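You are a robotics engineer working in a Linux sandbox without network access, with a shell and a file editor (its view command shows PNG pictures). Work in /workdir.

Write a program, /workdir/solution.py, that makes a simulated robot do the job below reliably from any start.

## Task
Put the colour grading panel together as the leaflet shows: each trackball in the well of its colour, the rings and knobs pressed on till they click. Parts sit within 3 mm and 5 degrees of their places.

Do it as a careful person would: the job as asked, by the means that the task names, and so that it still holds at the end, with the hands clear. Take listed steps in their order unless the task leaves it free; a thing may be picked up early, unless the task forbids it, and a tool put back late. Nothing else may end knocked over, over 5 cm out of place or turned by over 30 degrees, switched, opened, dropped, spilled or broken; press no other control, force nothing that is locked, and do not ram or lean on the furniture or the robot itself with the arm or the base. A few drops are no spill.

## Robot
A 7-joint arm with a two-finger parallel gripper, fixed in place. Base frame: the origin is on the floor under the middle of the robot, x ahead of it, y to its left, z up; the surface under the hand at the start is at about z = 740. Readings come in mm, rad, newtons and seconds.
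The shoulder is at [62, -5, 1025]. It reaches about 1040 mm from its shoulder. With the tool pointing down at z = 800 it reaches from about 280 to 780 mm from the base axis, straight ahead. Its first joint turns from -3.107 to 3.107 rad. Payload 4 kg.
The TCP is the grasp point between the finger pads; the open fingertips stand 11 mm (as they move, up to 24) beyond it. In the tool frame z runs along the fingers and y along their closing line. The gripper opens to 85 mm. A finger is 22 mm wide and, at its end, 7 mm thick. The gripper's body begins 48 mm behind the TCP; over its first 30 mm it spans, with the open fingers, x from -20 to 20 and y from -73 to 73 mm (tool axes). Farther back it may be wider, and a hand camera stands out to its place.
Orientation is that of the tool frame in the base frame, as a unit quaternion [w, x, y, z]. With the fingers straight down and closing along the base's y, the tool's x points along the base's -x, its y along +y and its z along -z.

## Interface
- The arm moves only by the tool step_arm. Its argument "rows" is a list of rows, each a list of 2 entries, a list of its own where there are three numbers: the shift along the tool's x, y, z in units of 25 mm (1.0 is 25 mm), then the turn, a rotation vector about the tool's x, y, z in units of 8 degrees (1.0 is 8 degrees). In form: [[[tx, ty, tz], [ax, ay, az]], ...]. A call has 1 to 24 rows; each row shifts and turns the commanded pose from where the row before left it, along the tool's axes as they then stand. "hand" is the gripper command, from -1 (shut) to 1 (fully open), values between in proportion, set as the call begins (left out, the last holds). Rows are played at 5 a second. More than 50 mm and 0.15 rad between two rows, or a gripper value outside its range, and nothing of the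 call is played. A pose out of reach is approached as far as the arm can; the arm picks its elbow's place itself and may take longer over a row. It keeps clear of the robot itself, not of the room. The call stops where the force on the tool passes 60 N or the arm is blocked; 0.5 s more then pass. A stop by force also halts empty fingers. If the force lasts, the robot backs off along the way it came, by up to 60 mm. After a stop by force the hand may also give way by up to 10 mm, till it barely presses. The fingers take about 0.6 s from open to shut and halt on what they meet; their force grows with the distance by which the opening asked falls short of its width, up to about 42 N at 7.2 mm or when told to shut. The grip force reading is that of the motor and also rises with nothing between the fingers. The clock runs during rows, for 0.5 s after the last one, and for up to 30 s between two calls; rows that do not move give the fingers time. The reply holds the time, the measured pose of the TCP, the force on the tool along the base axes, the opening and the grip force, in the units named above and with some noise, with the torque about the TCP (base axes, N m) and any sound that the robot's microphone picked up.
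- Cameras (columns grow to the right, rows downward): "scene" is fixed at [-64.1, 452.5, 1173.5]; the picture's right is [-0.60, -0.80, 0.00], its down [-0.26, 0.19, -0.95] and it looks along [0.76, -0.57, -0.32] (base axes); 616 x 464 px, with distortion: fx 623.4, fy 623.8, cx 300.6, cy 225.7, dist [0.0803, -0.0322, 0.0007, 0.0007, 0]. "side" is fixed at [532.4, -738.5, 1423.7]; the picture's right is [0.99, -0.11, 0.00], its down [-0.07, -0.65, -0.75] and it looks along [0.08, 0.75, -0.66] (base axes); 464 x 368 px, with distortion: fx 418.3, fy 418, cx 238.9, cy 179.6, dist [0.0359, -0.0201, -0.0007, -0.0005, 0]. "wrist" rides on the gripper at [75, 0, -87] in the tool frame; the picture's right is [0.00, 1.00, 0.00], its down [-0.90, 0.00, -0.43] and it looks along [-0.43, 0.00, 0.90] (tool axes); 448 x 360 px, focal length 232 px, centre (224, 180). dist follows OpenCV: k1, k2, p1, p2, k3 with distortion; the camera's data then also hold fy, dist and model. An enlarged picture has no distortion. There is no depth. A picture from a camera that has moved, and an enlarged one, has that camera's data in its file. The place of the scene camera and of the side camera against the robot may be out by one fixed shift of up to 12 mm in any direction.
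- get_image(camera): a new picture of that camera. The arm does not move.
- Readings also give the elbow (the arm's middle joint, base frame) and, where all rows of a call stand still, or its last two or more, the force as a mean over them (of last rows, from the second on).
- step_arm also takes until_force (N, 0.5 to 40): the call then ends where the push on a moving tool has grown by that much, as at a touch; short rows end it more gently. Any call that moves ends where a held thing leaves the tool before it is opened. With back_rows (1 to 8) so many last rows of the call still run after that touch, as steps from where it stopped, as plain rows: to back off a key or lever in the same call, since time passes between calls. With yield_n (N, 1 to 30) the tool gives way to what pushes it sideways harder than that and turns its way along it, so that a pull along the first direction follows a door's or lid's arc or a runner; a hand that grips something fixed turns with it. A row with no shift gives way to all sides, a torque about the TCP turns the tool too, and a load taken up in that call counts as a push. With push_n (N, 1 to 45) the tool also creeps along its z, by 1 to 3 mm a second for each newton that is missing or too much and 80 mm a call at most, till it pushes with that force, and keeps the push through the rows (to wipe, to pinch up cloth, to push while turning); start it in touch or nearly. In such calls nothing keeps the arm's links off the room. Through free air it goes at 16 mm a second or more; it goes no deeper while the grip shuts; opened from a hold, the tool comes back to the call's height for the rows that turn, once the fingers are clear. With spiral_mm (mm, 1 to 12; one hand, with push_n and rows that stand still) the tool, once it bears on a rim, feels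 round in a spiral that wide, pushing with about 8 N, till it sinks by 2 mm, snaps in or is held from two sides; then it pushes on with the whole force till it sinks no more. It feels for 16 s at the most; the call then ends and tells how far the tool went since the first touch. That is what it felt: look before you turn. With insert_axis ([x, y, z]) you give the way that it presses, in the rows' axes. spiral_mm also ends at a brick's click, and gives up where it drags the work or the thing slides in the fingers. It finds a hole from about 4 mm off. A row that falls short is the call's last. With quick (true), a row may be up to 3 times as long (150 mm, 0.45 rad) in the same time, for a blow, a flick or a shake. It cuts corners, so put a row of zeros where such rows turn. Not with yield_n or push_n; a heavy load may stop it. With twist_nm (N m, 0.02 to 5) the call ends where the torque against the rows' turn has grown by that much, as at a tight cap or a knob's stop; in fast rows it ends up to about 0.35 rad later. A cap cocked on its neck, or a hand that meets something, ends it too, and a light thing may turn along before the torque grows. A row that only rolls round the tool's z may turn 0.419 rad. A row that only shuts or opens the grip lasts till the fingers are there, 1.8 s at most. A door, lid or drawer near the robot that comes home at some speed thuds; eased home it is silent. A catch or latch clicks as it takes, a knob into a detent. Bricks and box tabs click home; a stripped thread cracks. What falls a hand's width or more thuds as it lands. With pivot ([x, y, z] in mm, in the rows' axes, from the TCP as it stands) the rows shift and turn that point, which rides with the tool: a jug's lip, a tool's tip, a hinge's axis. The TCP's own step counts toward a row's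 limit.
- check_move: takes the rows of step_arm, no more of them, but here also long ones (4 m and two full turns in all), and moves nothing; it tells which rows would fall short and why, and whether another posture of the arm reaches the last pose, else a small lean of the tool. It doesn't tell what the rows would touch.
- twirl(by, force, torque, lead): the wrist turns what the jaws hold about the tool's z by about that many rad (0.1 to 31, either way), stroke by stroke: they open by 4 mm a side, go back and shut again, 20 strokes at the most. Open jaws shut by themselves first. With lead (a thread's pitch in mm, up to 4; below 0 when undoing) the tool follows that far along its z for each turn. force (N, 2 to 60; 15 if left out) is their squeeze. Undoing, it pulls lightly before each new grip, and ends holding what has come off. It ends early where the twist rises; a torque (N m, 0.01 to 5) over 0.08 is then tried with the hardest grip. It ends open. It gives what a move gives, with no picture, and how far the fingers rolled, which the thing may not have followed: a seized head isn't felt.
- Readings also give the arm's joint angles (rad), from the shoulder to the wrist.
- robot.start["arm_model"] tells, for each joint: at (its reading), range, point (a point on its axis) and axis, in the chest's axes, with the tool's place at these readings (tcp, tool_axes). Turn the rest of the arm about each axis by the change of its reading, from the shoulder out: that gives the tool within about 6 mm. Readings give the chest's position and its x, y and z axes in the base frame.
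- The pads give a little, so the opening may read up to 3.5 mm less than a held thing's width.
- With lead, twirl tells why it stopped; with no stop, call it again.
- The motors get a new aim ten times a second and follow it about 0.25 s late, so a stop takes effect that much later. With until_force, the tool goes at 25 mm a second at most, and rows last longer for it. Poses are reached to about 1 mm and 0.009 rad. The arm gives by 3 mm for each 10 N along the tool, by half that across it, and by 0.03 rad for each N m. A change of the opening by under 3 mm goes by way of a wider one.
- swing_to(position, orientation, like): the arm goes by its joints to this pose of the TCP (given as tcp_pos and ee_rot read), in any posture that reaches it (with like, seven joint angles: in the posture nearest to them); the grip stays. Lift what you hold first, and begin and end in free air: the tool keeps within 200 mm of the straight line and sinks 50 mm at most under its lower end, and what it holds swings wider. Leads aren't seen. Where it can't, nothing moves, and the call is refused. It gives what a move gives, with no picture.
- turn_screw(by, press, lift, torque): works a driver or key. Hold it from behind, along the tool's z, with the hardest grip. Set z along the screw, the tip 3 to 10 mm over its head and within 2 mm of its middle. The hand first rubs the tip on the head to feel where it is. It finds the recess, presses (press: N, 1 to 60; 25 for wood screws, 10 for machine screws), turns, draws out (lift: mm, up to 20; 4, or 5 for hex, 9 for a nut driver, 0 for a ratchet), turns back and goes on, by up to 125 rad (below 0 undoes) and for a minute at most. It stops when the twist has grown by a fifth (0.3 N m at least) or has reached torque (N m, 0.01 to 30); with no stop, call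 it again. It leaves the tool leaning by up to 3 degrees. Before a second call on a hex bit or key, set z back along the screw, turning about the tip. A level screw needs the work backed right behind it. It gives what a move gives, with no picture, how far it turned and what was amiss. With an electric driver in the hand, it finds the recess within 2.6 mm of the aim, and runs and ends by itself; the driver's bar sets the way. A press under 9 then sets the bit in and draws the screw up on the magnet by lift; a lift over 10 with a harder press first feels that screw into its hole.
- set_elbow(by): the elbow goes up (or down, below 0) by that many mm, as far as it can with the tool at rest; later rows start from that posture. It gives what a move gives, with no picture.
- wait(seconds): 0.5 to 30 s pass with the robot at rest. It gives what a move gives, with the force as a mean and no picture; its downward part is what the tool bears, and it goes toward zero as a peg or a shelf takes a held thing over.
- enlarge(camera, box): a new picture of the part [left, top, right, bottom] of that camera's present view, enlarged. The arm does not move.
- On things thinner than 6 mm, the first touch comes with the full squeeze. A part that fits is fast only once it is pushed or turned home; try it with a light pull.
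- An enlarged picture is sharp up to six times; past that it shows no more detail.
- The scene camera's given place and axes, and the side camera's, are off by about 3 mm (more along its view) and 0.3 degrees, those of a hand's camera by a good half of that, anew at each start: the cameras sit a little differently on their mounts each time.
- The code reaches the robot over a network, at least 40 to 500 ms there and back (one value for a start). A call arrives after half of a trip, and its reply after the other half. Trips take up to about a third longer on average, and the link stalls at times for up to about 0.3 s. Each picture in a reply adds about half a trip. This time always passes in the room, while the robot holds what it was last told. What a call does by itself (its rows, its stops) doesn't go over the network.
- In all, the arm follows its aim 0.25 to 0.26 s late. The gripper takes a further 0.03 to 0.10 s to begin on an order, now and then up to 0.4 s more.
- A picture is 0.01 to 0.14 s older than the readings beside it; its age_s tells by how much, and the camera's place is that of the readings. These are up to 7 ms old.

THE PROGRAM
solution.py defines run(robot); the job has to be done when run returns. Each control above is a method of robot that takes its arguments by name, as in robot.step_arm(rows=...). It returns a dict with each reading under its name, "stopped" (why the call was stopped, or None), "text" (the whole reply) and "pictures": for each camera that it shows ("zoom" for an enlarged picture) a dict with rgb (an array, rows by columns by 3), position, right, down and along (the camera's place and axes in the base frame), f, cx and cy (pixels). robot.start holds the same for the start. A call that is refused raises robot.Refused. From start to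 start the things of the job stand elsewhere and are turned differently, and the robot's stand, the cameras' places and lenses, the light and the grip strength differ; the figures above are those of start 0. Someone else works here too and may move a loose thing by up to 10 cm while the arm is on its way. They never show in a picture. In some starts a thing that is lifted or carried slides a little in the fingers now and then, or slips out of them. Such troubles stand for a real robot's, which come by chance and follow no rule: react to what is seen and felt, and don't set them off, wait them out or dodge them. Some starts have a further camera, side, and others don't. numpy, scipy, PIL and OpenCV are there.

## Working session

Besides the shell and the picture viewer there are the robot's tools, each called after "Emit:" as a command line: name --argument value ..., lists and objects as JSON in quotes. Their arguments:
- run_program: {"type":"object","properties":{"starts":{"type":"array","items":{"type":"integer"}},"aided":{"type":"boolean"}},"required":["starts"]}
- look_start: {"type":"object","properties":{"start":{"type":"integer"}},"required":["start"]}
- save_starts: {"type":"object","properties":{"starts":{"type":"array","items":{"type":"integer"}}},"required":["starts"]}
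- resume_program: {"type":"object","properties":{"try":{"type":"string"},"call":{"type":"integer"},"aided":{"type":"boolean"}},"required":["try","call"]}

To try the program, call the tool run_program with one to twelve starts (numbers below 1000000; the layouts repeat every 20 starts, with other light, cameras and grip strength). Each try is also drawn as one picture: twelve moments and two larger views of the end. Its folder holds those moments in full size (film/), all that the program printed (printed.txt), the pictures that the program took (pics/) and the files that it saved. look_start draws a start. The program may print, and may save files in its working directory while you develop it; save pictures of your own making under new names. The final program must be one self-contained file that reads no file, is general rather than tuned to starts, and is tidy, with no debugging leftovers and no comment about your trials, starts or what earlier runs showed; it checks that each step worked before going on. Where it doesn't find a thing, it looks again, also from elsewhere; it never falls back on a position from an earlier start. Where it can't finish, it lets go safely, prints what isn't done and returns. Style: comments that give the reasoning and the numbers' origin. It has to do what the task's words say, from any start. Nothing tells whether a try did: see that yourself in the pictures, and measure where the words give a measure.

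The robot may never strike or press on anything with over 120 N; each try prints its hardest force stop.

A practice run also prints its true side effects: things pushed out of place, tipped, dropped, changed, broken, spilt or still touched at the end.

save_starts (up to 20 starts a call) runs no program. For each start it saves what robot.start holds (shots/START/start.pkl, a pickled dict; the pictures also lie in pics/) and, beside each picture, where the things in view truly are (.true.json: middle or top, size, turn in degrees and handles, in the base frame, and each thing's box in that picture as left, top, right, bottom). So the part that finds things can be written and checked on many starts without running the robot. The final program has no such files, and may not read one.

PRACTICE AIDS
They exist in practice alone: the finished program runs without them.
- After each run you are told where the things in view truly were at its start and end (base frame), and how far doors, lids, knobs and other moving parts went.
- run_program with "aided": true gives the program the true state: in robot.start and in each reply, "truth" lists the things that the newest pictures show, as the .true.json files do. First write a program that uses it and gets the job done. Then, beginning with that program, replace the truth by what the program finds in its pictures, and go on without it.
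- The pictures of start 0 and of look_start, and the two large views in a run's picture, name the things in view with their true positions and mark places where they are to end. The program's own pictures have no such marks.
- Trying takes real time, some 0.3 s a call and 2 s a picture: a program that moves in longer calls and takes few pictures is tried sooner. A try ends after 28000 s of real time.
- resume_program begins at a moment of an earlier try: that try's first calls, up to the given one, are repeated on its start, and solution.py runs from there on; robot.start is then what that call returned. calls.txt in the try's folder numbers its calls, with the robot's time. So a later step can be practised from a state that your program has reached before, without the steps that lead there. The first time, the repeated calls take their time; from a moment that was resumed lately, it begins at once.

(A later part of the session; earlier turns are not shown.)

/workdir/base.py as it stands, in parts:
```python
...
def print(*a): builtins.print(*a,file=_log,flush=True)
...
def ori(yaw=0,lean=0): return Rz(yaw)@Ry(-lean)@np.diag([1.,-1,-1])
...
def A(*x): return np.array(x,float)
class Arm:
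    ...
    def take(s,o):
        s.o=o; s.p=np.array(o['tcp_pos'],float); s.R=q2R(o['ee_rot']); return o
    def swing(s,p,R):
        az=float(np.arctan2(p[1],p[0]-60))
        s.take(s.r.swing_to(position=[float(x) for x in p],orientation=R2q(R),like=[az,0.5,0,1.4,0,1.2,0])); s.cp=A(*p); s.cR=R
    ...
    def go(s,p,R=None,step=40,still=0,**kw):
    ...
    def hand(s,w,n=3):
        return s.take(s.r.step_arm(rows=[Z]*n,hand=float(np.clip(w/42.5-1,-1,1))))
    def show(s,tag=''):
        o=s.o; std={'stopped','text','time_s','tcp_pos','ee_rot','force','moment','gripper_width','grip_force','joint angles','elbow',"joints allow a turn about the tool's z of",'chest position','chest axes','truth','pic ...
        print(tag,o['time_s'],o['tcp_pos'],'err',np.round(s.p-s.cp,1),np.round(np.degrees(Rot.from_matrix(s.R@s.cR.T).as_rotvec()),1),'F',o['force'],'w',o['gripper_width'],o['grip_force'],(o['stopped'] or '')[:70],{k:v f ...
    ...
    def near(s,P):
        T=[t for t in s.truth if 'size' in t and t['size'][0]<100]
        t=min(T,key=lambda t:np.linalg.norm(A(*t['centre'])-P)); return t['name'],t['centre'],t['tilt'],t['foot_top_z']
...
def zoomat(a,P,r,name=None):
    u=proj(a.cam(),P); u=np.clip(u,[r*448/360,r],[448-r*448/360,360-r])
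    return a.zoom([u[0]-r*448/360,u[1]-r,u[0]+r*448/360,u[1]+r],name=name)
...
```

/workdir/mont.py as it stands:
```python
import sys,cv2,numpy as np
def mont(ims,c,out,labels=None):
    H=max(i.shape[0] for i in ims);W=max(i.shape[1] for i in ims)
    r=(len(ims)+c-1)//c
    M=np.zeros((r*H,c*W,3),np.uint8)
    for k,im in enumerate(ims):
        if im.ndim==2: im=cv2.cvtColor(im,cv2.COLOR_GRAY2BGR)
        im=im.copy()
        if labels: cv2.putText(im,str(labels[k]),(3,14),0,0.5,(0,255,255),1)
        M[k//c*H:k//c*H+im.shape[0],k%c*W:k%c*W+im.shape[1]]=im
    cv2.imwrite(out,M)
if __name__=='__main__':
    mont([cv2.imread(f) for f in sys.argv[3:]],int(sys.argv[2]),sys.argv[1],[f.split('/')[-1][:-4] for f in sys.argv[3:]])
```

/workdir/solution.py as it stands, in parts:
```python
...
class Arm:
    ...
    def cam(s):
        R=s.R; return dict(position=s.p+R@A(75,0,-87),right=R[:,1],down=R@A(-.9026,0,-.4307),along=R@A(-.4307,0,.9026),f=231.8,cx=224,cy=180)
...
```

```bash
cd /workdir; d=$(ls -d runs/* | tail -1); cat $d/log.txt | cut -c1-200; python3 mont.py v/a.png 3 $d/{ringheld,ringon,ringon3,knobheld,knobon,knobon3}.png
```

```text
grip 16.3 [475.4, 128.7, 769.3] err [ 0.4 -0.3 -0.7] [ 0.   0.  -0.1] F [0.1, -1.0, -0.4] w 35.4 25.2  
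 21.2 [654.5, -105.4, 815.1] err [-0.5 -0.4  0.1] [ 0.   0.  -0.1] F [-0.4, 0.5, -0.5] w 35.4 24.8  
   fine 22.4 [655.3, -104.8, 815.1] err [-0.1 -0.1  0.1] [ 0.   0.  -0.1] F [0.0, -0.5, 1.0] w 35.4 24.8  
ball down 24.4 [654.5, -104.5, 807.0] err [0. 0. 0.] [ 0.   0.  -0.1] F [-0.6, -0.3, 0.5] w 35.4 24.8 stopped in row 7: the force on the tool changed by as much as was aske 
('red trackball', [654.0, -105.0, 796.0], 1, [777.0, 814.0])
('red trackball', [655.0, -105.0, 784.0], 1, [766.0, 802.0])
   fine 33.0 [537.7, -91.5, 774.1] err [0.5 0.1 1.1] [ 0.   0.  -0.1] F [0.3, -0.3, 0.5] w 76.5 0.1  
   fine 34.1 [536.9, -91.7, 773.9] err [0.3 0.3 0.9] [ 0.   0.  -0.1] F [0.1, 0.9, 0.0] w 76.5 0.0  
grip 35.8 [536.7, -91.6, 773.6] err [0.1 0.4 0.6] [ 0.   0.  -0.1] F [0.2, 0.3, 0.4] w 57.9 24.5  
lift 37.1 [538.1, -93.3, 839.1] err [ 1.1 -1.3  1.1] [ 0.   0.  -0.1] F [0.5, 0.4, -0.6] w 57.9 24.7  
('trackball ring', [539.0, -93.0, 823.0], 0, [816.0, 830.0])
 39.9 [656.8, -105.8, 809.5] err [ 1.8 -0.8 -1.5] [ 0.   0.  -0.1] F [-0.2, -0.1, 0.0] w 57.9 25.0  
   fine 41.0 [654.6, -104.9, 810.2] err [ 1.  -0.5 -0.8] [ 0.   0.  -0.1] F [-0.5, 0.0, -0.2] w 57.9 24.3  
   fine 42.2 [654.6, -104.9, 810.0] err [ 0.7 -0.5 -1. ] [ 0.   0.  -0.1] F [-0.4, 0.3, -0.8] w 57.9 24.9  
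   fine 43.3 [654.7, -104.9, 810.1] err [ 0.5 -0.4 -0.9] [ 0.   0.  -0.1] F [-0.3, -0.2, -1.5] w 57.9 24.6  
ring down 46.7 [654.9, -104.9, 802.0] err [0. 0. 0.] [ 0.1  0.  -0.1] F [0.1, -0.4, 0.0] w 57.9 24.7 stopped in row 13: the force on the tool changed by as much as was ask {'heard': 'snap'}
('trackball ring', [655.0, -105.0, 786.0], 0, [779.0, 793.0])
push 48.4 [654.8, -104.9, 802.0] err [-0.1  0.   2.5] [ 0.1 -0.1 -0.1] F [0.5, -0.6, 3.4] w 57.9 24.8  
push 49.8 [654.8, -104.9, 802.0] err [-0.1  0.   5. ] [ 0.2 -0.2 -0.1] F [-1.1, -1.6, 7.4] w 57.9 24.8  
push 51.1 [654.8, -104.9, 801.9] err [-0.1  0.   7.4] [ 0.  -0.2 -0.1] F [-2.0, 0.0, 9.5] w 57.9 25.0  
push 52.5 [655.2, -104.7, 800.4] err [0.3 0.2 8.4] [-0.1 -0.2 -0.1] F [-4.0, -0.3, 13.3] w 57.9 25.0  
push 53.8 [655.6, -104.8, 798.6] err [0.7 0.1 9.1] [-0.1 -0.2 -0.1] F [-3.4, -0.2, 12.8] w 57.9 24.8  
push 55.1 [655.7, -104.8, 798.4] err [ 0.8  0.1 11.4] [ 0.  -0.2  0. ] F [-5.5, 0.6, 17.7] w 57.9 25.1  
push 56.4 [655.7, -104.8, 798.4] err [ 0.8  0.1 13.9] [ 0.  -0.2  0. ] F [-6.8, 0.4, 20.8] w 57.9 24.5  
push 57.8 [655.7, -104.8, 798.4] err [ 0.8  0.1 16.4] [ 0.  -0.2  0. ] F [-6.3, 1.1, 23.2] w 57.9 24.1  
push 59.1 [655.7, -104.8, 798.4] err [ 0.8  0.1 18.9] [ 0.  -0.2  0. ] F [-8.8, 1.3, 27.2] w 57.9 24.5  
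push 60.4 [655.8, -104.8, 798.4] err [ 0.9  0.1 21.4] [ 0.  -0.2  0. ] F [-10.7, 0.9, 32.5] w 57.9 24.9  
push 61.8 [655.8, -104.8, 798.3] err [ 0.9  0.1 23.8] [ 0.  -0.2  0. ] F [-12.0, 1.8, 37.0] w 57.9 25.3  
push 63.1 [655.9, -104.8, 798.3] err [ 1.   0.1 26.3] [ 0.  -0.2  0. ] F [-13.3, 2.6, 40.0] w 57.9 24.9  
push 64.5 [655.9, -104.8, 798.3] err [ 1.   0.1 28.8] [ 0.  -0.2  0. ] F [-15.0, 2.6, 43.2] w 57.9 24.5  
time_s: 64.5
tcp_pos: [655.9, -104.8, 798.3]
ee_rot: [0.0, 1.0, 0.0, 0.002]
force: [-15.0, 2.6, 43.2]
mean force: [-14.86, 1.97, 42.99]
moment: [0.15, 0.51, 0.06]
gripper_width: 57.9
grip_force: 24.5
joint angles: [-0.293, 0.955, -0.246, 1.19, 0.236, 1.019, 0.026]
elbow: [384.6, -101.0, 1271.3]
joints allow a turn about the tool's z of: [3.84, -3.491]
chest position: [-1.3, 0.2, 1024.6]
chest axes: [[1.0, 0.0, 0.0013], [0.0, 1.0, -0.0002], [-0.0013, 0.0002, 1.0]]
('red trackball', [655.0, -105.0, 784.0], 1, [766.0, 802.0])
('trackball ring', [655.0, -105.0, 786.0], 0, [779.0, 792.0])
   fine 74.6 [554.7, -298.2, 780.4] err [-1.1 -0.5  0.4] [0. 0. 0.] F [-0.3, -0.4, 0.0] w 42.9 0.3  
   fine 75.9 [554.6, -298.2, 780.4] err [-0.6 -0.7  0.4] [0. 0. 0.] F [0.7, -0.4, 1.0] w 42.9 0.1  
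   fine 77.0 [553.8, -297.8, 780.8] err [-0.9 -0.4  0.8] [0. 0. 0.] F [0.2, -0.6, 1.2] w 42.9 0.0  
grip 78.8 [553.8, -297.8, 780.9] err [-0.9 -0.4  0.9] [0. 0. 0.] F [0.9, 0.4, 0.4] w 20.1 24.4  
lift 79.9 [553.6, -296.6, 847.9] err [-0.4  1.4 -2.1] [0. 0. 0.] F [0.6, -0.4, -1.2] w 20.1 24.9  
('panel knob', [554.0, -297.0, 827.0], 0, [818.0, 836.0])
 83.9 [727.5, 15.8, 823.2] err [ 0.5  0.8 -0.8] [0. 0. 0.] F [-0.3, -0.2, -0.3] w 20.1 24.6  
   fine 85.1 [727.3, 15.2, 823.5] err [ 0.7  0.8 -0.5] [0. 0. 0.] F [0.4, -0.2, 0.2] w 20.1 25.1  
knob down 89.6 [726.9, 15.3, 810.9] err [0. 0. 0.] [0. 0. 0.] F [0.7, 0.6, 0.5] w 20.1 25.7 stopped in row 16: the force on the tool changed by as much as was ask {'heard': 'snap'}
('panel knob', [727.0, 15.0, 790.0], 0, [781.0, 799.0])
push 91.3 [726.9, 15.3, 810.9] err [0.  0.  2.5] [ 0.  -0.1 -0.1] F [0.7, 1.7, 2.6] w 20.1 24.7  
push 92.7 [726.9, 15.3, 810.9] err [0. 0. 5.] [ 0.  -0.2 -0.1] F [-1.1, 1.7, 6.6] w 20.1 25.2  
push 94.0 [726.8, 15.3, 810.9] err [-0.1  0.   7.5] [ 0.  -0.3 -0.1] F [-1.6, 1.4, 8.5] w 20.1 24.7  
push 95.3 [726.8, 15.3, 810.9] err [-0.1  0.  10. ] [ 0.  -0.3 -0.1] F [-5.0, 1.7, 13.6] w 20.1 25.1  
push 96.7 [726.8, 15.3, 810.8] err [-0.1  0.  12.4] [ 0.  -0.3 -0.1] F [-5.4, 0.7, 15.7] w 20.1 25.1  
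push 98.0 [727.1, 15.2, 809.7] err [ 0.2 -0.1 13.8] [ 0.1 -0.5 -0.1] F [-5.8, 1.2, 17.8] w 20.1 25.2  
push 99.3 [727.7, 15.2, 808.2] err [ 0.8 -0.1 14.8] [ 0.1 -0.6 -0.1] F [-4.5, 0.8, 17.1] w 20.1 24.5  
push 100.7 [728.4, 15.5, 805.4] err [ 1.5  0.2 14.5] [ 0.  -0.6 -0.1] F [-4.4, 0.3, 18.0] w 20.1 24.2  
push 102.0 [728.4, 15.5, 805.2] err [ 1.5  0.2 16.8] [ 0.  -0.7 -0.1] F [-4.2, 0.3, 21.4] w 20.1 24.7  
push 103.3 [728.7, 15.4, 803.4] err [ 1.8  0.1 17.5] [ 0.  -0.7 -0.1] F [-3.5, 1.5, 22.1] w 20.1 24.3  
push 104.7 [728.7, 15.4, 803.4] err [ 1.8  0.1 20. ] [ 0.  -0.7 -0.1] F [-5.7, 0.3, 24.7] w 20.1 24.6  
push 106.0 [728.8, 15.4, 803.4] err [ 1.9  0.1 22.5] [ 0.  -0.7 -0.1] F [-7.2, 0.0, 28.9] w 20.1 25.0  
('panel knob', [727.0, 15.0, 790.0], 0, [781.0, 799.0])
('panel knob', [727.0, 15.0, 791.0], 0, [783.0, 800.0])
```

View /workdir/v/a.png

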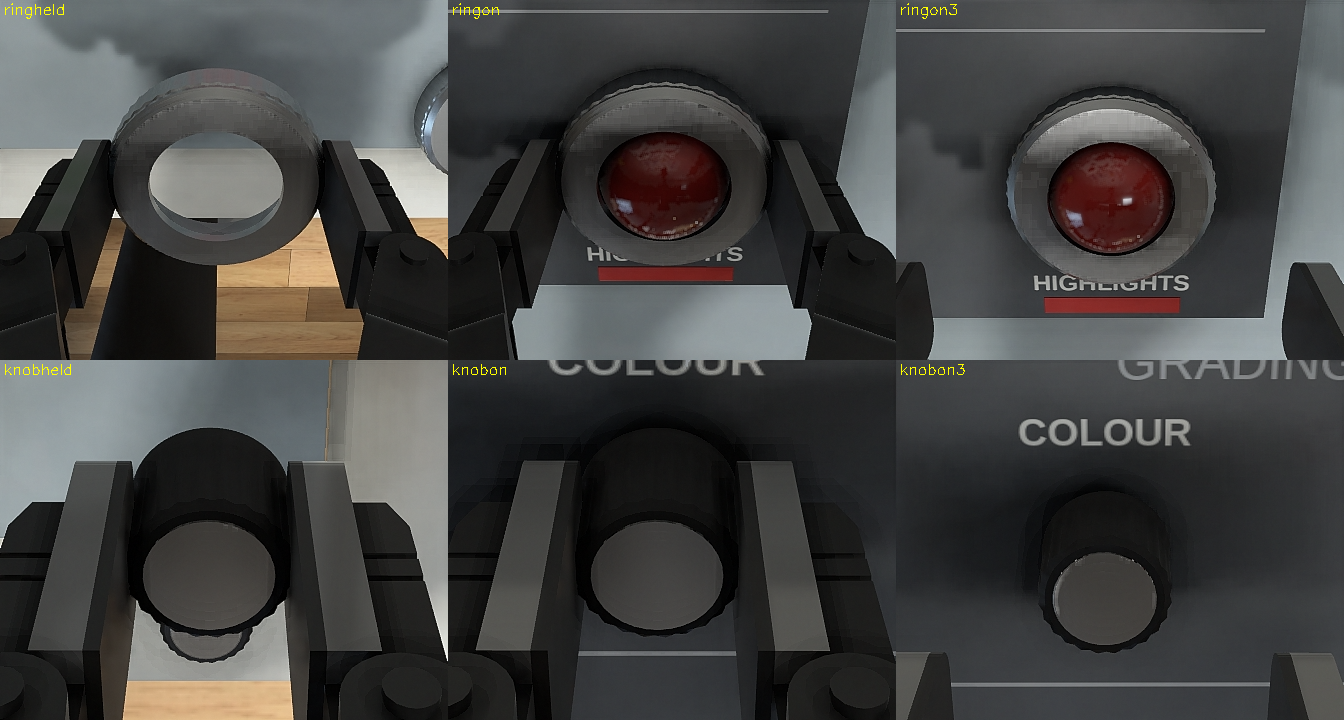

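```bash
cd /workdir; cat >> base.py <<'E'
def tip(w): return 10.5+np.sqrt(57.15**2-(w/2-4.9)**2)-43.0
def fine(a,P,n=4,tol=0.35):
    for i in range(n):
        e=A(*P)-a.p
        if np.linalg.norm(e[:2])<tol: break
        e[2]=0
        a.go(a.cp+e*0.8,still=1)
E
cat > e7.py <<'E'
def run(robot):
    a=Arm(robot)
    a.swing(a.p,ori(0))
    C=A(685,-20,779)
    def pick(B,w,lean,op,foot):
        R=ori(0,lean); l=np.radians(lean)
        corner=A(B[0]-11*np.cos(l)*(1-lean/40),B[1],foot+2)
        t=corner+11*R[:,0]-tip(w)*R[:,2]
        a.go(t+[0,0,80],R,hand=op/42.5-1); a.go(t+[0,0,8]); a.go(t,still=1); fine(a,t); a.hand(0); a.show('grip')
        off=a.p-A(B[0],B[1],foot); a.go(a.cp+[0,0,75]); return off
    def probe(s,off,top,offs,depth):
        for o in offs:
            t=s+off+[o[0],o[1],0]; t[2]=top+off[2]+2
            a.go(t,step=20,still=1); fine(a,t); p0=a.p.copy()
            a.go(a.cp-[0,0,depth+2],step=1,until_force=3); print(o,'start',np.round(p0-s-off,1)[:2],'end',np.round(a.p-s-off,1),(a.o['stopped'] or '')[:18],a.o.get('heard'),a.o['force'])
            a.go(a.cp+[0,0,depth+3],step=4)
    for B,foot,s,lean in [(A(554,-298,760),751,C+[42,-105,0],0),(A(481,-295,749),740,C+[42,-35,0],20)]:
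        off=pick(B,20,lean,40,foot); zoomat(a,a.p-off+[0,0,10],40,f'kh{lean}'); print(a.near(a.p-off),a.p-off)
        a.go(s+off+[0,0,35])
        probe(s,off,791,[(0,1),(0,1.5),(0,2),(0,2.5),(1.5,0),(-1.5,0),(2.2,0),(-2.2,0)] if lean==0 else [(1.5,0),(-1.5,0)],4)
        t=s+off+[2.5,-2,13.5]; a.go(t,still=1); fine(a,t); a.show('before')
        a.take(robot.step_arm(rows=[Z]*3,push_n=10,spiral_mm=5,insert_axis=list(a.cR.T@A(0,0,-1)))); a.show('spiral'); a.cp=a.p.copy()
        print(a.o['text'].split('\n')[-5:]); zoomat(a,s,40,f'kn{lean}'); print(a.near(s+[0,0,10]))
        a.hand(36); a.show('open'); a.go(a.p+[0,0,70])
    for B,w,lean in [(A(537,-92,758),C+[-30,0,0],0),(A(519,-206,758),C+[-30,85,0],25)]:
        off=pick(B,58,lean,76,751); zoomat(a,a.p-off+[0,0,10],90,f'rh{lean}'); print(a.near(a.p-off),a.p-off)
        a.go(w+off+[0,0,35])
        probe(w,off,785,[(0,1),(0,1.5),(0,2),(0,3),(2,0),(-2,0)] if lean==0 else [(2,0),(-2,0)],3)
        t=w+off+[2.5,-2,7]; a.go(t,still=1); fine(a,t); a.show('before')
        a.take(robot.step_arm(rows=[Z]*3,push_n=10,spiral_mm=5,insert_axis=list(a.cR.T@A(0,0,-1)))); a.show('spiral'); a.cp=a.p.copy()
        zoomat(a,w,90,f'rn{lean}'); print(a.near(w+[0,0,10]))
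        a.hand(72); a.show('open'); a.go(a.p+[0,0,70])
E
cat base.py e7.py > solution.py
```

```text
(no output)
```

Emit:
run_program --starts '[4]' --aided true

```text
start 4: the program ran to its end; ended at 260 s after 166 calls; force stops 0; side effects: none; picture: runs/009_start4/film.png
truly, at the start (base frame, mm): blue trackball middle [777.0, 161.0, 769.0], turned -161.0 degrees; green trackball middle [569.0, 154.0, 769.0], turned -44.0 degrees; red trackball middle [475.0, 129.0, 758.0], turned -34.0 degrees; trackball ring middle [519.0, -206.0, 758.0], turned 133.0 degrees; trackball ring middle [647.0, -281.0, 758.0], turned -154.0 degrees; trackball ring middle [537.0, -92.0, 758.0], turned 156.0 degrees; panel knob middle [547.0, 213.0, 760.0], turned 42.0 degrees; panel knob middle [486.0, 37.0, 750.0], turned 94.0 degrees; panel knob middle [554.0, -298.0, 760.0], turned 170.0 degrees; panel knob middle [481.0, -295.0, 749.0], turned -23.0 degrees; panel parts board middle [640.0, -20.0, 761.0], turned -90.0 degrees; grading panel middle [685.0, -20.0, 771.0], turned -90.0 degrees
truly, at the end (base frame, mm): blue trackball middle [777.0, 161.0, 769.0], turned -161.0 degrees; green trackball middle [569.0, 154.0, 769.0], turned -44.0 degrees; red trackball middle [475.0, 129.0, 758.0], turned -34.0 degrees; trackball ring middle [655.0, 65.0, 787.0], turned 133.0 degrees; trackball ring middle [647.0, -281.0, 758.0], turned -154.0 degrees; trackball ring middle [655.0, -20.0, 787.0], turned 157.0 degrees; panel knob middle [547.0, 213.0, 760.0], turned 42.0 degrees; panel knob middle [486.0, 37.0, 750.0], turned 94.0 degrees; panel knob middle [727.0, -125.0, 790.0], turned 173.0 degrees; panel knob middle [727.0, -55.0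, 790.0], turned -24.0 degrees; grading panel middle [685.0, -20.0, 771.0], turned -90.0 degrees; panel parts board middle [640.0, -20.0, 761.0], turned -90.0 degrees; grading panel leaflet middle [957.0, -35.0, 873.0], turned -82.0 degrees
```

```bash
cd /workdir; d=$(ls -d runs/* | tail -1); cat $d/log.txt | cut -c1-400
```

```text
grip 19.9 [554.1, -298.0, 778.0] err [-0.6 -1.2  0.6] [-0.1  0.1  0. ] F [-0.1, 0.0, 0.2] w 20.0 24.4  
('panel knob', [554.0, -297.0, 835.0], 0, [826.0, 843.0]) [ 553.9 -296.8  825.8]
(0, 1) start [0.5 1.1] end [-0.4  0.8  7.6]  None [0.7, -1.7, -0.5]
(0, 1.5) start [-0.5  2.1] end [-0.3  2.1 12.3] stopped in row 5:  None [-0.2, 0.4, 0.1]
(0, 2) start [-0.1  2.3] end [ 0.   2.5 12.4] stopped in row 5:  None [-0.7, -0.6, 0.6]
(0, 2.5) start [-0.2  2.4] end [ 0.   2.5 12.4] stopped in row 5:  None [0.2, 0.6, -0.2]
(1.5, 0) start [1.7 0.2] end [ 2.1  0.7 12.1] stopped in row 5:  None [-0.5, -0.1, 0.4]
(-1.5, 0) start [-2.4 -0.4] end [-1.4 -0.1 11.7] stopped in row 6:  None [0.7, 1.6, 1.0]
(2.2, 0) start [ 2.8 -0.2] end [ 3.  -0.2 12.1] stopped in row 6:  None [-0.5, -0.4, 0.8]
(-2.2, 0) start [-2.3 -0.1] end [-2.1  0.1 12.2] stopped in row 4:  None [0.1, -0.6, 1.2]
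before 82.7 [729.7, -127.3, 819.6] err [ 0.1 -0.3  0.1] [ 0.1 -0.1  0. ] F [0.6, 0.0, 0.0] w 20.0 25.1  
spiral 88.6 [727.3, -124.7, 808.1] err [ -2.3   2.3 -11.4] [-0.2 -0.2 -0.1] F [0.2, -1.0, 0.0] w 20.0 25.0 stopped in row 3: it sank and bears again, or is held from two sides;  {'the tool went since the first touch': [-2.7, 2.8, -9.9], 'heard': 'snap'}
['the tool went since the first touch: [-2.7, 2.8, -9.9]', 'chest position: [0.0, 0.1, 1024.8]', 'chest axes: [[1.0, 0.0, 0.0], [0.0, 1.0, 0.0], [0.0, 0.0, 1.0]]', 'heard: snap', 'stopped in row 3: it sank and bears again, or is held from two sides; the commanded pose is now the measured one']
('panel knob', [727.0, -125.0, 790.0], 0, [781.0, 799.0])
open 90.5 [727.3, -124.7, 808.2] err [0.  0.  0.1] [-0.2 -0.2 -0.1] F [0.5, 0.5, -0.2] w 36.1 0.0  
grip 102.7 [478.4, -295.2, 769.5] err [-0.3  0.4  0.8] [-0.4 -0.1  0.1] F [0.8, -0.4, -0.3] w 20.5 24.5  
('panel knob', [481.0, -295.0, 823.0], 0, [814.0, 831.0]) [ 481.3 -294.8  813.5]
(1.5, 0) start [ 1.8 -0.9] end [ 2.2 -0.7 12.1] stopped in row 5:  None [0.4, 0.0, 0.9]
(-1.5, 0) start [-1.4 -0.2] end [-0.3  0.4  7.5]  None [2.4, 1.3, 1.0]
before 127.0 [727.1, -57.1, 822.2] err [-0.4  0.7  0.2] [-0.2 -0.  -0. ] F [-0.2, 0.4, -0.3] w 20.5 24.5  
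spiral 136.0 [724.1, -54.4, 810.3] err [ -3.4   3.4 -11.7] [-0.6 -1.7 -0.1] F [0.4, -0.2, 0.4] w 20.5 24.5 stopped in row 3: it sank and bears again, or is held from two sides;  {'the tool went since the first touch': [-4.3, 2.8, -10.0], 'heard': 'snap'}
['the tool went since the first touch: [-4.3, 2.8, -10.0]', 'chest position: [0.0, 0.1, 1024.8]', 'chest axes: [[1.0, 0.0, 0.0], [0.0, 1.0, 0.0], [0.0, 0.0, 1.0]]', 'heard: snap', 'stopped in row 3: it sank and bears again, or is held from two sides; the commanded pose is now the measured one']
('panel knob', [727.0, -55.0, 790.0], 0, [781.0, 799.0])
open 138.2 [724.2, -54.4, 810.3] err [0.1 0.  0. ] [-0.3 -1.7 -0.1] F [0.7, 0.3, -0.1] w 36.3 0.1  
grip 147.4 [538.7, -89.9, 771.0] err [ 3.6  1.4 -1.3] [-0.2 -1.7  0. ] F [-0.3, 3.2, 6.5] w 58.1 24.6  
('trackball ring', [536.0, -91.0, 828.0], 0, [821.0, 835.0]) [535.  -92.7 820.6]
(0, 1) start [-0.1  0.7] end [-0.1  0.8  4.8] stopped in row 4:  None [-0.5, 0.6, 0.5]
(0, 1.5) start [-0.5  2.3] end [-0.7  1.5  4.8] stopped in row 5:  None [-0.4, -0.2, -0.1]
(0, 2) start [-0.2  2.2] end [-0.7  2.4  4.8] stopped in row 5:  None [1.0, -0.1, 0.3]
(0, 3) start [-0.3  3.1] end [1.4 2.6 4.9] stopped in row 5:  None [-0.2, 0.2, -0.1]
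(2, 0) start [2.3 0.3] end [2.1 0.6 4.6] stopped in row 5:  None [-0.1, -0.4, 0.3]
(-2, 0) start [-2.1 -0.6] end [-1.5 -0.3  4.6] stopped in row 5:  None [-0.2, -0.3, 0.3]
before 192.9 [659.1, -19.9, 805.8] err [-0.1  0.  -0.2] [-0.6 -1.5 -0.1] F [-0.3, -0.3, -0.8] w 58.1 24.1  
spiral 199.6 [655.6, -20.0, 799.4] err [-3.6 -0.1 -6.6] [-0.3 -1.8  0. ] F [0.6, 0.4, 1.6] w 58.1 24.6 stopped in row 3: it sank and bears again, or is held from two sides;  {'the tool went since the first touch': [-4.2, -0.2, -3.0]}
('trackball ring', [655.0, -20.0, 787.0], 1, [780.0, 794.0])
open 201.4 [655.5, -20.2, 798.5] err [-0.1 -0.2 -0.9] [-0.3 -1.9  0. ] F [0.9, -0.2, 0.2] w 72.1 0.0  
grip 214.8 [517.5, -205.6, 773.1] err [ 0.9 -0.4 -2.1] [ 0.  -1.9 -0.1] F [-1.1, 0.7, 4.5] w 58.0 24.7  
('trackball ring', [517.0, -205.0, 833.0], 0, [827.0, 840.0]) [ 516.6 -205.2  826.6]
(2, 0) start [ 2.1 -0.5] end [ 2.3 -0.4  5.2] stopped in row 4:  None [0.2, 0.0, 0.5]
(-2, 0) start [-2.1  0. ] end [-2.   0.1  5.1] stopped in row 5:  None [-0.4, 0.4, 0.1]
before 238.2 [656.4, 62.9, 808.5] err [ 0.  -0.7  0.4] [-0.2 -1.9 -0. ] F [0.3, 0.2, -0.1] w 58.0 25.0  
spiral 255.7 [653.2, 64.4, 801.3] err [-3.2  0.8 -6.8] [ 0.  -2.5 -0.2] F [-1.9, -3.4, 9.1] w 58.0 24.9  {'the tool went since the first touch': [-3.9, 1.2, -4.8]}
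('trackball ring', [655.0, 64.0, 788.0], 3, [779.0, 796.0])
open 258.0 [653.4, 64.5, 801.6] err [0.2 0.1 0.3] [-0.1 -2.5 -0.2] F [-0.1, 0.2, 0.1] w 72.0 0.1  
```

```bash
mkdir -p /workdir/src; cd /workdir/src; cat > a_geom.py <<'E'
import itertools
from dataclasses import dataclass, field, replace

import cv2
import numpy as np
from scipy import ndimage
from scipy.optimize import least_squares
from scipy.spatial.transform import Rotation

UP = np.array([0.0, 0.0, 1.0])


# ---------------------------------------------------------------- geometry

def vec(*values):
    return np.array(values, float)


def unit(v):
    return v / np.maximum(np.linalg.norm(v, axis=-1, keepdims=True), 1e-9)


def turn(rotvec):
    return Rotation.from_rotvec(rotvec).as_matrix()


def turn_of(matrix):
    return Rotation.from_matrix(matrix).as_rotvec()


def about_z(degrees):
    return turn(UP * np.radians(degrees))


def angle(a, b):
    return np.degrees(np.arccos(np.clip(unit(a) @ unit(b), -1, 1)))


def wrap(degrees):
    return (degrees + 180) % 360 - 180


def heading(v):
    return np.degrees(np.arctan2(v[1], v[0]))


def tilt_to(axis):
    """The shortest rotation that takes the vertical to this axis."""
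    across = np.cross(UP, axis)
    if np.linalg.norm(across) < 1e-6:
        return np.eye(3) if axis[2] > 0 else np.diag([1.0, -1.0, -1.0])
    return turn(unit(across) * np.radians(angle(UP, axis)))


def attitude(yaw, lean=0.0):
    """Tool axes: fingers down, the camera toward `yaw`, the fingertips swung by `lean` that way."""
    return about_z(yaw) @ turn(vec(0, -np.radians(lean), 0)) @ np.diag([1.0, -1.0, -1.0])


def tip_reach(opening):
    """How far the fingertips stand beyond the TCP.

    The pads swing on 57 mm parallelogram links; the offsets make this 10.5 mm when open
    and 24.4 mm when shut, the range that the robot's description gives.
    """
    return np.sqrt(57.15 ** 2 - (opening / 2 - 4.9) ** 2) - 32.5


class Trouble(Exception):
    """A step did not go as planned; the caller may look again and retry."""
E
cat > b_arm.py <<'E'


# ---------------------------------------------------------------- the arm

STILL = [[0, 0, 0], [0, 0, 0]]


class Arm:
    """Moves in base coordinates. Rows add to the commanded pose, so that pose is tracked as `aim`."""

    def __init__(self, robot):
        self.robot = robot
        self.read(robot.start)
        self.aim, self.aim_axes = self.pos.copy(), self.axes.copy()
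        model = robot.start["arm_model"]
        joints = np.array(model["point"])
        self.shoulder = joints[1] + robot.start["chest position"]
        self.upper = np.linalg.norm(joints[3] - joints[1])
        self.fore = np.linalg.norm(joints[5] - joints[3])
        self.hand = np.linalg.norm(model["tcp"] - joints[5])

    def read(self, reply):
        self.reply = reply
        self.pos = vec(*reply["tcp_pos"])
        self.axes = Rotation.from_quat(np.roll(reply["ee_rot"], -1)).as_matrix()
        self.opening = reply["gripper_width"]
        self.force = vec(*reply.get("mean force", reply["force"]))
        self.sounds = getattr(self, "sounds", "") + str(reply.get("heard", ""))

    def bearing(self, point):
        return heading(point - self.shoulder)

    def ease(self, pos, axes):
        """How far the elbow-up posture is inside its limits at this pose; below 0 it is outside.

        The unit is about 30 mm of stretch or 15 degrees of a wrist joint. The wrist is also kept
        from straightening, where joints 5 and 7 would spin and the elbow would wander.
        """
        arm = pos - self.hand * axes[:, 2] - self.shoulder
        span = np.linalg.norm(arm)
        room = min(self.upper + self.fore - 8 - span, span - 258) / 30
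        if room < 0:
            return room
        side = unit(np.cross(UP, arm))
        dip = np.arccos((self.fore ** 2 + span ** 2 - self.upper ** 2) / (2 * self.fore * span))
        forearm = turn(side * dip) @ arm / span
        hinge = unit(np.cross(forearm, axes[:, 2]))
        bend = angle(forearm, axes[:, 2])
        return min(room, (bend - 10) / 15, (112 - bend) / 15, (110 - angle(hinge, side)) / 15,
                   (155 - angle(hinge, -axes[:, 1])) / 15)

    def swing(self, pos, axes):
        """Go to a pose in free air by the joints, ending elbow up with the wrist joints mid-range."""
        like = [float(np.radians(self.bearing(pos))), 0.5, 0, 1.4, 0, 1.2, 0]
        quat = np.roll(Rotation.from_matrix(axes).as_quat(), 1)
        try:
            self.read(self.robot.swing_to(position=pos.tolist(), orientation=quat.tolist(), like=like))
        except self.robot.Refused as refusal:
            raise Trouble(f"the arm cannot swing there: {refusal}") from None
        self.aim, self.aim_axes = self.pos.copy(), self.axes.copy()

    def _leg(self, start, end, step):
        """Poses from start to end. The yaw goes the way round that keeps joint 7 off its stop."""
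        (p0, r0), (p1, r1) = start, end
        yaw0, yaw1 = (self.bearing(p) + wrap(heading(np.cross(UP, r[:, 1])) - self.bearing(p))
                      for p, r in (start, end))
        rest = turn_of(r0.T @ about_z(yaw0 - yaw1) @ r1)
        swept = np.radians(abs(yaw1 - yaw0)) + np.linalg.norm(rest)
        count = int(max(1, np.ceil(np.linalg.norm(p1 - p0) / step), np.ceil(swept / 0.14)))
        return [(p0 + t * (p1 - p0), about_z(t * (yaw1 - yaw0)) @ r0 @ turn(t * rest))
                for t in np.arange(1, count + 1) / count]

    def follow(self, *legs, rest=0, opening=None, **options):
        """Play legs of (position, axes, mm per row). Returns False if the arm stopped on the way."""
        poses = [(self.aim, self.aim_axes)]
        for pos, axes, step in legs:
            poses += self._leg(poses[-1], (pos, axes), step)
        poses += [poses[-1]] * rest
        rows = [[(r0.T @ (p1 - p0) / 25).tolist(), (np.degrees(turn_of(r0.T @ r1)) / 8).tolist()]
                for (p0, r0), (p1, r1) in zip(poses, poses[1:])]
        if opening is not None:
            options["hand"] = float(np.clip(opening / 42.5 - 1, -1, 1))
        for first in range(0, len(rows), 24):
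            self.read(self.robot.step_arm(rows=rows[first:first + 24], **options))
            if self.reply["stopped"] or "out of reach" in self.reply["text"]:
                self.aim, self.aim_axes = self.pos.copy(), self.axes.copy()
                return False
        self.aim, self.aim_axes = poses[-1]
        if np.linalg.norm(poses[-1][0] - poses[0][0]) > 40:
            # The true commanded pose drifts from the tracked one. Friction errors average out
            # over long moves, so a share of what is left after each is put down to drift.
            self.aim = self.aim + 0.4 * (self.pos - self.aim)
            self.aim_axes = turn(0.5 * turn_of(self.axes @ self.aim_axes.T)) @ self.aim_axes
        return True

    def shift(self, by, step, **options):
        return self.follow((self.aim + by, self.aim_axes, step), **options)

    def grip(self, opening):
        self.follow(rest=2, opening=opening)
E
cat > ../collect.py <<'E'

import pickle
def box_for(cam,P,half):
    d=P-cam['position']; z=d@cam['along']; u=vec(cam['cx']+cam['f']*d@cam['right']/z,cam['cy']+cam['f']*d@cam['down']/z)
    h=int(np.clip(half*cam['f']/z,32,180)); h-=h%4 ; w=int(round(h*448/360))
    u=np.round(np.clip(u,[w,h],[448-w,360-h])).astype(int)
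    return [int(u[0]-w),int(u[1]-h),int(u[0]+w),int(u[1]+h)]
def run(robot):
    a=Arm(robot); out=[]
    s=robot.start['pictures']['wrist']
    mp=a.axes.T@(s['position']-a.pos); mR=a.axes.T@np.stack([s['right'],s['down'],s['along']],1)
    def snap(tag,P,half):
        R=a.axes@mR; cam=dict(position=a.pos+a.axes@mp,right=R[:,0],down=R[:,1],along=R[:,2],f=s['f'],cx=s['cx'],cy=s['cy'])
        o=robot.enlarge(camera='wrist',box=box_for(cam,P,half))
        out.append(dict(tag=tag,P=P,pic=o['pictures']['zoom'],truth=o['truth'],pos=a.pos,axes=a.axes,joints=a.reply['joint angles'],opening=a.opening,aim=a.aim,ok=a.reply['stopped'] or 'out of reach' in a.reply['text']))
    def view(P,D,yaw,lean0,off=9):
        best=None
        for lean in range(-30,46,3):
            R=attitude(yaw,lean); ray=R@vec(-np.sin(np.radians(off)),0,np.cos(np.radians(off)))
            p=P-D*ray-R@mp; e=a.ease(p,R); sc=min(e,0.7)*100-abs(lean-lean0)
            if best is None or sc>best[0]: best=(sc,p,R)
        return best[1:]
    T=robot.start['truth']
    a.swing(a.pos,attitude(a.bearing(a.pos)))
    B=[t for t in T if 'board' in t['name']]
    k=int(round(a.pos[0]*0+0))
    known={(391.8,-240.7):(540,30),(427.7,168.9):(590,-120),(387.8,-279.1):(590,-70),(437.7,322.1):(690,-120)}
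    p0=robot.start['tcp_pos']
    B=vec(*B[0]['centre'][:2],751) if B else vec(*min(known.items(),key=lambda kv:np.hypot(kv[0][0]-p0[0],kv[0][1]-p0[1]))[1],751)
    for x,y in [(-105,230),(-105,0),(-105,-230),(105,-230),(105,0),(105,230)]:
        P=B+[x,y,0]; p,R=view(P,380,0,9); a.follow((p,R,45),rest=1); snap('survey',P,145)
    C=B+[45,0,28]
    for yaw,lean in [(-60,0),(0,25),(60,0)]:
        p,R=view(C,215,a.bearing(C)+yaw,lean,14); a.follow((p,R,45),rest=2); snap('calib',C,110)
    rng=np.random.default_rng(int(abs(p0[0]*10)))
    parts=[t for t in out[-1]['truth']+T if 'size' in t and t['size'][0]<100]
    seen=[]
    for t in parts:
        if all(np.linalg.norm(vec(*t['centre'])-q['centre'])>5 for q in seen): seen.append(t)
    seen.sort(key=lambda t:-t['centre'][1])
    for t in seen:
        P=vec(*t['centre']); yaw=a.bearing(P)+rng.uniform(-40,40); best=None
        for lean in range(-20,46,5):
            R=attitude(yaw,lean); p=P-20*R[:,2]+[0,0,62]; sc=min(a.ease(p,R),0.5)*100-abs(lean)
            if best is None or sc>best[0]: best=(sc,p,R)
        ring='ring' in t['name']
        a.follow((best[1],best[2],45),rest=1,opening=74 if ring else 50 if 'ball' in t['name'] else 36); snap(t['name'],P,48 if ring else 36)
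    pickle.dump(dict(start={k:v for k,v in robot.start.items()},shots=out,board=B),open('data.pkl','wb'))
E
cd ..; cat src/a_geom.py src/b_arm.py collect.py > solution.py
```

```text
(no output)
```

Emit:
run_program --starts '[2,3,12,16]' --aided true

```text
start 2: the program ran to its end; ended at 55 s after 39 calls; force stops 0; side effects: none; picture: runs/010_start2/film.png
truly, at the start (base frame, mm): blue trackball middle [223.0, 529.0, 758.0], turned 6.0 degrees; green trackball middle [291.0, 627.0, 769.0], turned 133.0 degrees; red trackball middle [568.0, 433.0, 758.0], turned -102.0 degrees; trackball ring middle [287.0, 210.0, 758.0], turned 148.0 degrees; trackball ring middle [496.0, 82.0, 758.0], turned -100.0 degrees; trackball ring middle [267.0, 77.0, 755.0], turned -106.0 degrees; panel knob middle [360.0, 636.0, 760.0], turned -174.0 degrees; panel knob middle [523.0, 549.0, 760.0], turned -32.0 degrees; panel knob middle [311.0, 288.0, 760.0], turned -87.0 degrees; panel knob middle [296.0, 514.0, 760.0], turned -43.0 degrees; panel parts board middle [390.0, 380.0, 761.0], turned -90.0 degrees
truly, at the end (base frame, mm): blue trackball middle [223.0, 529.0, 758.0], turned 6.0 degrees; green trackball middle [291.0, 627.0, 769.0], turned 133.0 degrees; red trackball middle [568.0, 433.0, 758.0], turned -102.0 degrees; trackball ring middle [287.0, 210.0, 758.0], turned 148.0 degrees; trackball ring middle [496.0, 82.0, 758.0], turned -100.0 degrees; trackball ring middle [267.0, 77.0, 755.0], turned -106.0 degrees; panel knob middle [360.0, 636.0, 760.0], turned -174.0 degrees; panel knob middle [523.0, 549.0, 760.0], turned -32.0 degrees; panel knob middle [311.0, 288.0, 760.0], turned -87.0 degrees; panel knob middle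 [296.0, 514.0, 760.0], turned -43.0 degrees; panel parts board middle [390.0, 380.0, 761.0], turned -90.0 degrees; grading panel middle [435.0, 380.0, 771.0], turned -90.0 degrees; red t-shirt middle [594.0, -190.0, 774.0]

start 3: the program ran to its end; ended at 62 s after 39 calls; force stops 0; side effects: none; picture: runs/010_start3/film.png
truly, at the start (base frame, mm): blue trackball middle [431.0, 170.0, 769.0], turned 107.0 degrees; green trackball middle [369.0, -16.0, 758.0], turned -118.0 degrees; red trackball middle [463.0, 23.0, 769.0], turned 10.0 degrees; trackball ring middle [667.0, -336.0, 758.0], turned -3.0 degrees; trackball ring middle [410.0, -241.0, 758.0], turned 88.0 degrees; trackball ring middle [541.0, -372.0, 757.0], turned -16.0 degrees; panel knob middle [698.0, -34.0, 749.0], turned -87.0 degrees; panel knob middle [429.0, -351.0, 760.0], turned -126.0 degrees; panel knob middle [549.0, 95.0, 760.0], turned -91.0 degrees; panel knob middle [598.0, -390.0, 750.0], turned -5.0 degrees; grading panel middle [585.0, -70.0, 771.0], turned -90.0 degrees; panel parts board middle [540.0, -70.0, 761.0], turned -90.0 degrees; yellow t-shirt middle [735.0, 510.0, 774.0]
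truly, at the end (base frame, mm): blue trackball middle [431.0, 170.0, 769.0], turned 107.0 degrees; green trackball middle [369.0, -16.0, 758.0], turned -118.0 degrees; red trackball middle [463.0, 23.0, 769.0], turned 10.0 degrees; trackball ring middle [667.0, -336.0, 758.0], turned -3.0 degrees; trackball ring middle [410.0, -241.0, 758.0], turned 88.0 degrees; trackball ring middle [541.0, -372.0, 757.0], turned -16.0 degrees; panel knob middle [698.0, -34.0, 749.0], turned -87.0 degrees; panel knob middle [429.0, -351.0, 760.0], turned -126.0 degrees; panel knob middle [549.0, 95.0, 760.0], turned -91.0 degrees; panel knob middle [598.0, -390.0, 750.0], turned -5.0 degrees; red t-shirt middle [744.0, -639.0, 774.0]; grading panel middle [585.0, -70.0, 771.0], turned -90.0 degrees; panel parts board middle [540.0, -70.0, 761.0], turned -90.0 degrees; grading panel leaflet middle [887.0, -114.0, 873.0], turned -90.0 degrees

start 12: the program ran to its end; ended at 52 s after 39 calls; force stops 0; side effects: none; picture: runs/010_start12/film.png
truly, at the start (base frame, mm): blue trackball middle [529.0, -9.0, 758.0], turned -77.0 degrees; green trackball middle [558.0, -222.0, 769.0], turned 152.0 degrees; red trackball middle [711.0, 146.0, 769.0], turned 180.0 degrees; trackball ring middle [585.0, -416.0, 758.0], turned -74.0 degrees; trackball ring middle [770.0, -416.0, 758.0], turned 1.0 degrees; trackball ring middle [847.0, -328.0, 754.0], turned 159.0 degrees; panel knob middle [615.0, -265.0, 760.0], turned 40.0 degrees; panel knob middle [587.0, -158.0, 760.0], turned -67.0 degrees; panel knob middle [571.0, 143.0, 760.0], turned -80.0 degrees; panel knob middle [766.0, 83.0, 760.0], turned 141.0 degrees
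truly, at the end (base frame, mm): blue trackball middle [529.0, -9.0, 758.0], turned -77.0 degrees; green trackball middle [558.0, -222.0, 769.0], turned 152.0 degrees; red trackball middle [711.0, 146.0, 769.0], turned 180.0 degrees; trackball ring middle [585.0, -416.0, 758.0], turned -74.0 degrees; trackball ring middle [770.0, -416.0, 758.0], turned 1.0 degrees; trackball ring middle [847.0, -328.0, 754.0], turned 159.0 degrees; panel knob middle [615.0, -265.0, 760.0], turned 40.0 degrees; panel knob middle [587.0, -158.0, 760.0], turned -67.0 degrees; panel knob middle [571.0, 143.0, 760.0], turned -80.0 degrees; panel knob middle [766.0, 83.0, 760.0], turned 141.0 degrees; grading panel middle [735.0, -120.0, 771.0], turned -90.0 degrees; red t-shirt middle [894.0, -689.0, 774.0]; panel parts board middle [690.0, -120.0, 761.0], turned -90.0 degrees; grading panel leaflet middle [985.0, -48.0, 873.0], turned -83.0 degrees

start 16: the program ran to its end; ended at 58 s after 39 calls; force stops 0; side effects: none; picture: runs/010_start16/film.png
truly, at the start (base frame, mm): blue trackball middle [731.0, 246.0, 769.0], turned -73.0 degrees; green trackball middle [619.0, 260.0, 769.0], turned -56.0 degrees; red trackball middle [580.0, -62.0, 769.0], turned 35.0 degrees; trackball ring middle [577.0, -305.0, 758.0], turned -142.0 degrees; trackball ring middle [699.0, -291.0, 758.0], turned 61.0 degrees; trackball ring middle [845.0, -270.0, 754.0], turned 4.0 degrees; panel knob middle [511.0, -49.0, 749.0], turned 160.0 degrees; panel knob middle [523.0, 126.0, 749.0], turned 155.0 degrees; panel knob middle [527.0, -214.0, 749.0], turned 128.0 degrees; panel knob middle [520.0, 166.0, 749.0], turned -155.0 degrees; panel parts board middle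 [690.0, -20.0, 761.0], turned -90.0 degrees
truly, at the end (base frame, mm): blue trackball middle [731.0, 246.0, 769.0], turned -73.0 degrees; green trackball middle [619.0, 260.0, 769.0], turned -56.0 degrees; red trackball middle [580.0, -62.0, 769.0], turned 35.0 degrees; trackball ring middle [577.0, -305.0, 758.0], turned -142.0 degrees; trackball ring middle [699.0, -291.0, 758.0], turned 61.0 degrees; trackball ring middle [845.0, -270.0, 754.0], turned 4.0 degrees; panel knob middle [511.0, -49.0, 749.0], turned 160.0 degrees; panel knob middle [523.0, 126.0, 749.0], turned 155.0 degrees; panel knob middle [527.0, -214.0, 749.0], turned 128.0 degrees; panel knob middle [520.0, 166.0, 749.0], turned -155.0 degrees; panel parts board middle [690.0, -20.0, 761.0], turned -90.0 degrees; grading panel middle [735.0, -20.0, 771.0], turned -90.0 degrees; red t-shirt middle [894.0, -589.0, 774.0]
```

```bash
cd /workdir; python3 -c "
import pickle,glob,numpy as np
from mont import mont
for f in sorted(glob.glob('runs/010*/data.pkl')):
    D=pickle.load(open(f,'rb')); print(f)
    for s in D['shots'][::3]: print('  ',s['tag'],s['pos'],np.round(s['pos']-s['aim'],1),s['joints'],s['ok'])
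    print([s['ok'] for s in D['shots'] if s['ok']])
D=pickle.load(open('runs/010_start12/data.pkl','rb'))
mont([s['pic']['rgb'][:,:,::-1] for s in D['shots']][:12],4,'v/a.png')
"
```

```text
runs/010_start12/data.pkl
   survey [ 523.6  109.1 1033.2] [-1.4 -0.7  0.1] [0.426, 0.304, 0.232, 1.553, -0.037, 1.136, -0.199] False
   survey [ 696.1 -352.8 1022.2] [ 2.2 -1.9  1.1] [-0.51, 0.916, 0.276, 0.545, -0.405, 1.449, 0.653] False
   calib [726.7 -98.1 900.6] [-0.7  0.9  0.3] [-0.003, 1.052, 0.534, 0.648, -0.463, 1.517, -0.901] False
   red trackball [711.9 147.1 848.2] [ 0.5  0.7 -1.7] [0.255, 1.047, 0.105, 0.771, -0.094, 1.33, 0.44] False
   blue trackball [527.3  -9.1 843. ] [-1.  -0.1  1.8] [0.227, 0.623, 0.377, 1.738, -0.291, 0.833, -0.339] False
   panel knob [ 614.4 -264.2  843.4] [-0.4  0.5  0.8] [-0.257, 0.92, 0.421, 1.121, -0.36, 1.169, -0.155] False
   trackball ring [ 761.5 -417.   838.5] [-0.1 -1.2  0.2] [-0.578, 1.19, 0.147, 0.578, -0.394, 1.018, 0.641] False
[]
runs/010_start16/data.pkl
   survey [ 522.7  210.  1032.8] [-0.4  0.4  0. ] [0.351, 0.398, -0.178, 1.421, 0.162, 1.197, -0.557] False
   survey [ 702.5 -250.2 1026.2] [-1.   0.2  0.9] [-0.417, 0.799, 0.005, 0.747, -0.11, 1.358, 0.429] False
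   calib [7.217e+02 4.000e-01 9.013e+02] [-0.7 -0.4  0.7] [0.068, 0.986, 0.22, 0.738, -0.188, 1.431, -0.988] False
   green trackball [619.3 258.5 849.5] [ 0.2 -0.9 -0.9] [0.33, 0.918, -0.232, 1.079, 0.202, 1.171, 0.087] False
   panel knob [522.7 126.6 830.2] [-0.2  0.4 -0.5] [0.049, 0.684, -0.339, 1.684, 0.29, 0.826, 0.414] False
   panel knob [ 525.7 -216.4  829.7] [-0.8 -1.4 -0.8] [-0.377, 0.709, 0.099, 1.573, -0.084, 0.86, -0.298] False
   trackball ring [ 576.9 -304.8  839.2] [-0.1  0.1 -0.5] [-0.469, 0.871, 0.134, 1.189, -0.115, 1.089, -0.211] False
[]
runs/010_start2/data.pkl
   survey [ 225.1  611.2 1033.2] [-0.1  0.1  0.1] [1.485, 0.826, 0.325, 0.67, -0.08, 1.621, -1.272] False
   survey [ 435.4  150.7 1032.9] [ 0.1 -0.2 -0. ] [1.196, 0.192, 0.923, 1.773, -0.117, 1.107, -0.244] False
   calib [414.8 387.6 899. ] [ 0.7  0.6 -0.7] [1.216, 0.707, 0.686, 1.459, -0.473, 1.145, -0.698] False
   panel knob [359.7 634.8 841.7] [-0.2 -0.7 -0.2] [1.175, 1.182, 0.218, 0.497, -0.199, 1.473, 0.272] False
   blue trackball [223.1 529.4 840. ] [0.1 0.2 0. ] [1.304, 0.771, 0.056, 1.396, -0.04, 0.976, 0.7] False
   panel knob [309.9 289.  841.1] [-0.7  0.6 -0.5] [1.162, 0.487, 0.415, 2.03, -0.298, 0.681, -0.026] False
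   trackball ring [270.3  79.1 834.9] [ 0.5 -0.2 -1.1] [0.789, 0.346, 0.447, 2.37, -0.134, 0.62, 0.515] False
[]
runs/010_start3/data.pkl
   survey [ 377.1  160.  1032.1] [ 0.9  0.1 -0.7] [0.613, 0.037, 0.077, 1.885, 0.093, 1.084, -0.576] False
   survey [ 582.9 -298.  1035. ] [-1.7  1.3  1.1] [-0.234, 0.681, 0.714, 1.04, -0.539, 1.449, 0.841] False
   calib [576.1 -51.5 898.1] [-0.1 -0.9 -1.3] [0.414, 0.768, 0.932, 1.494, -0.642, 1.204, -0.553] False
   blue trackball [430.8 170.1 852.2] [-0.1  0.1  0.7] [0.803, 0.525, 0.525, 1.934, -0.361, 0.777, 0.262] False
   green trackball [368.3 -15.1 838.3] [-0.4  0.5 -1. ] [0.483, 0.414, 0.696, 2.267, -0.473, 0.602, 0.288] False
   trackball ring [ 668.9 -335.3  838.5] [ 1.1  0.4 -0.9] [-0.379, 1.169, 0.522, 0.581, -0.478, 1.459, 0.716] False
   panel knob [ 597.8 -389.9  833.2] [-0.1  0.1  0.7] [-0.414, 1.086, 0.63, 0.848, -0.565, 1.339, 0.433] False
[]
```

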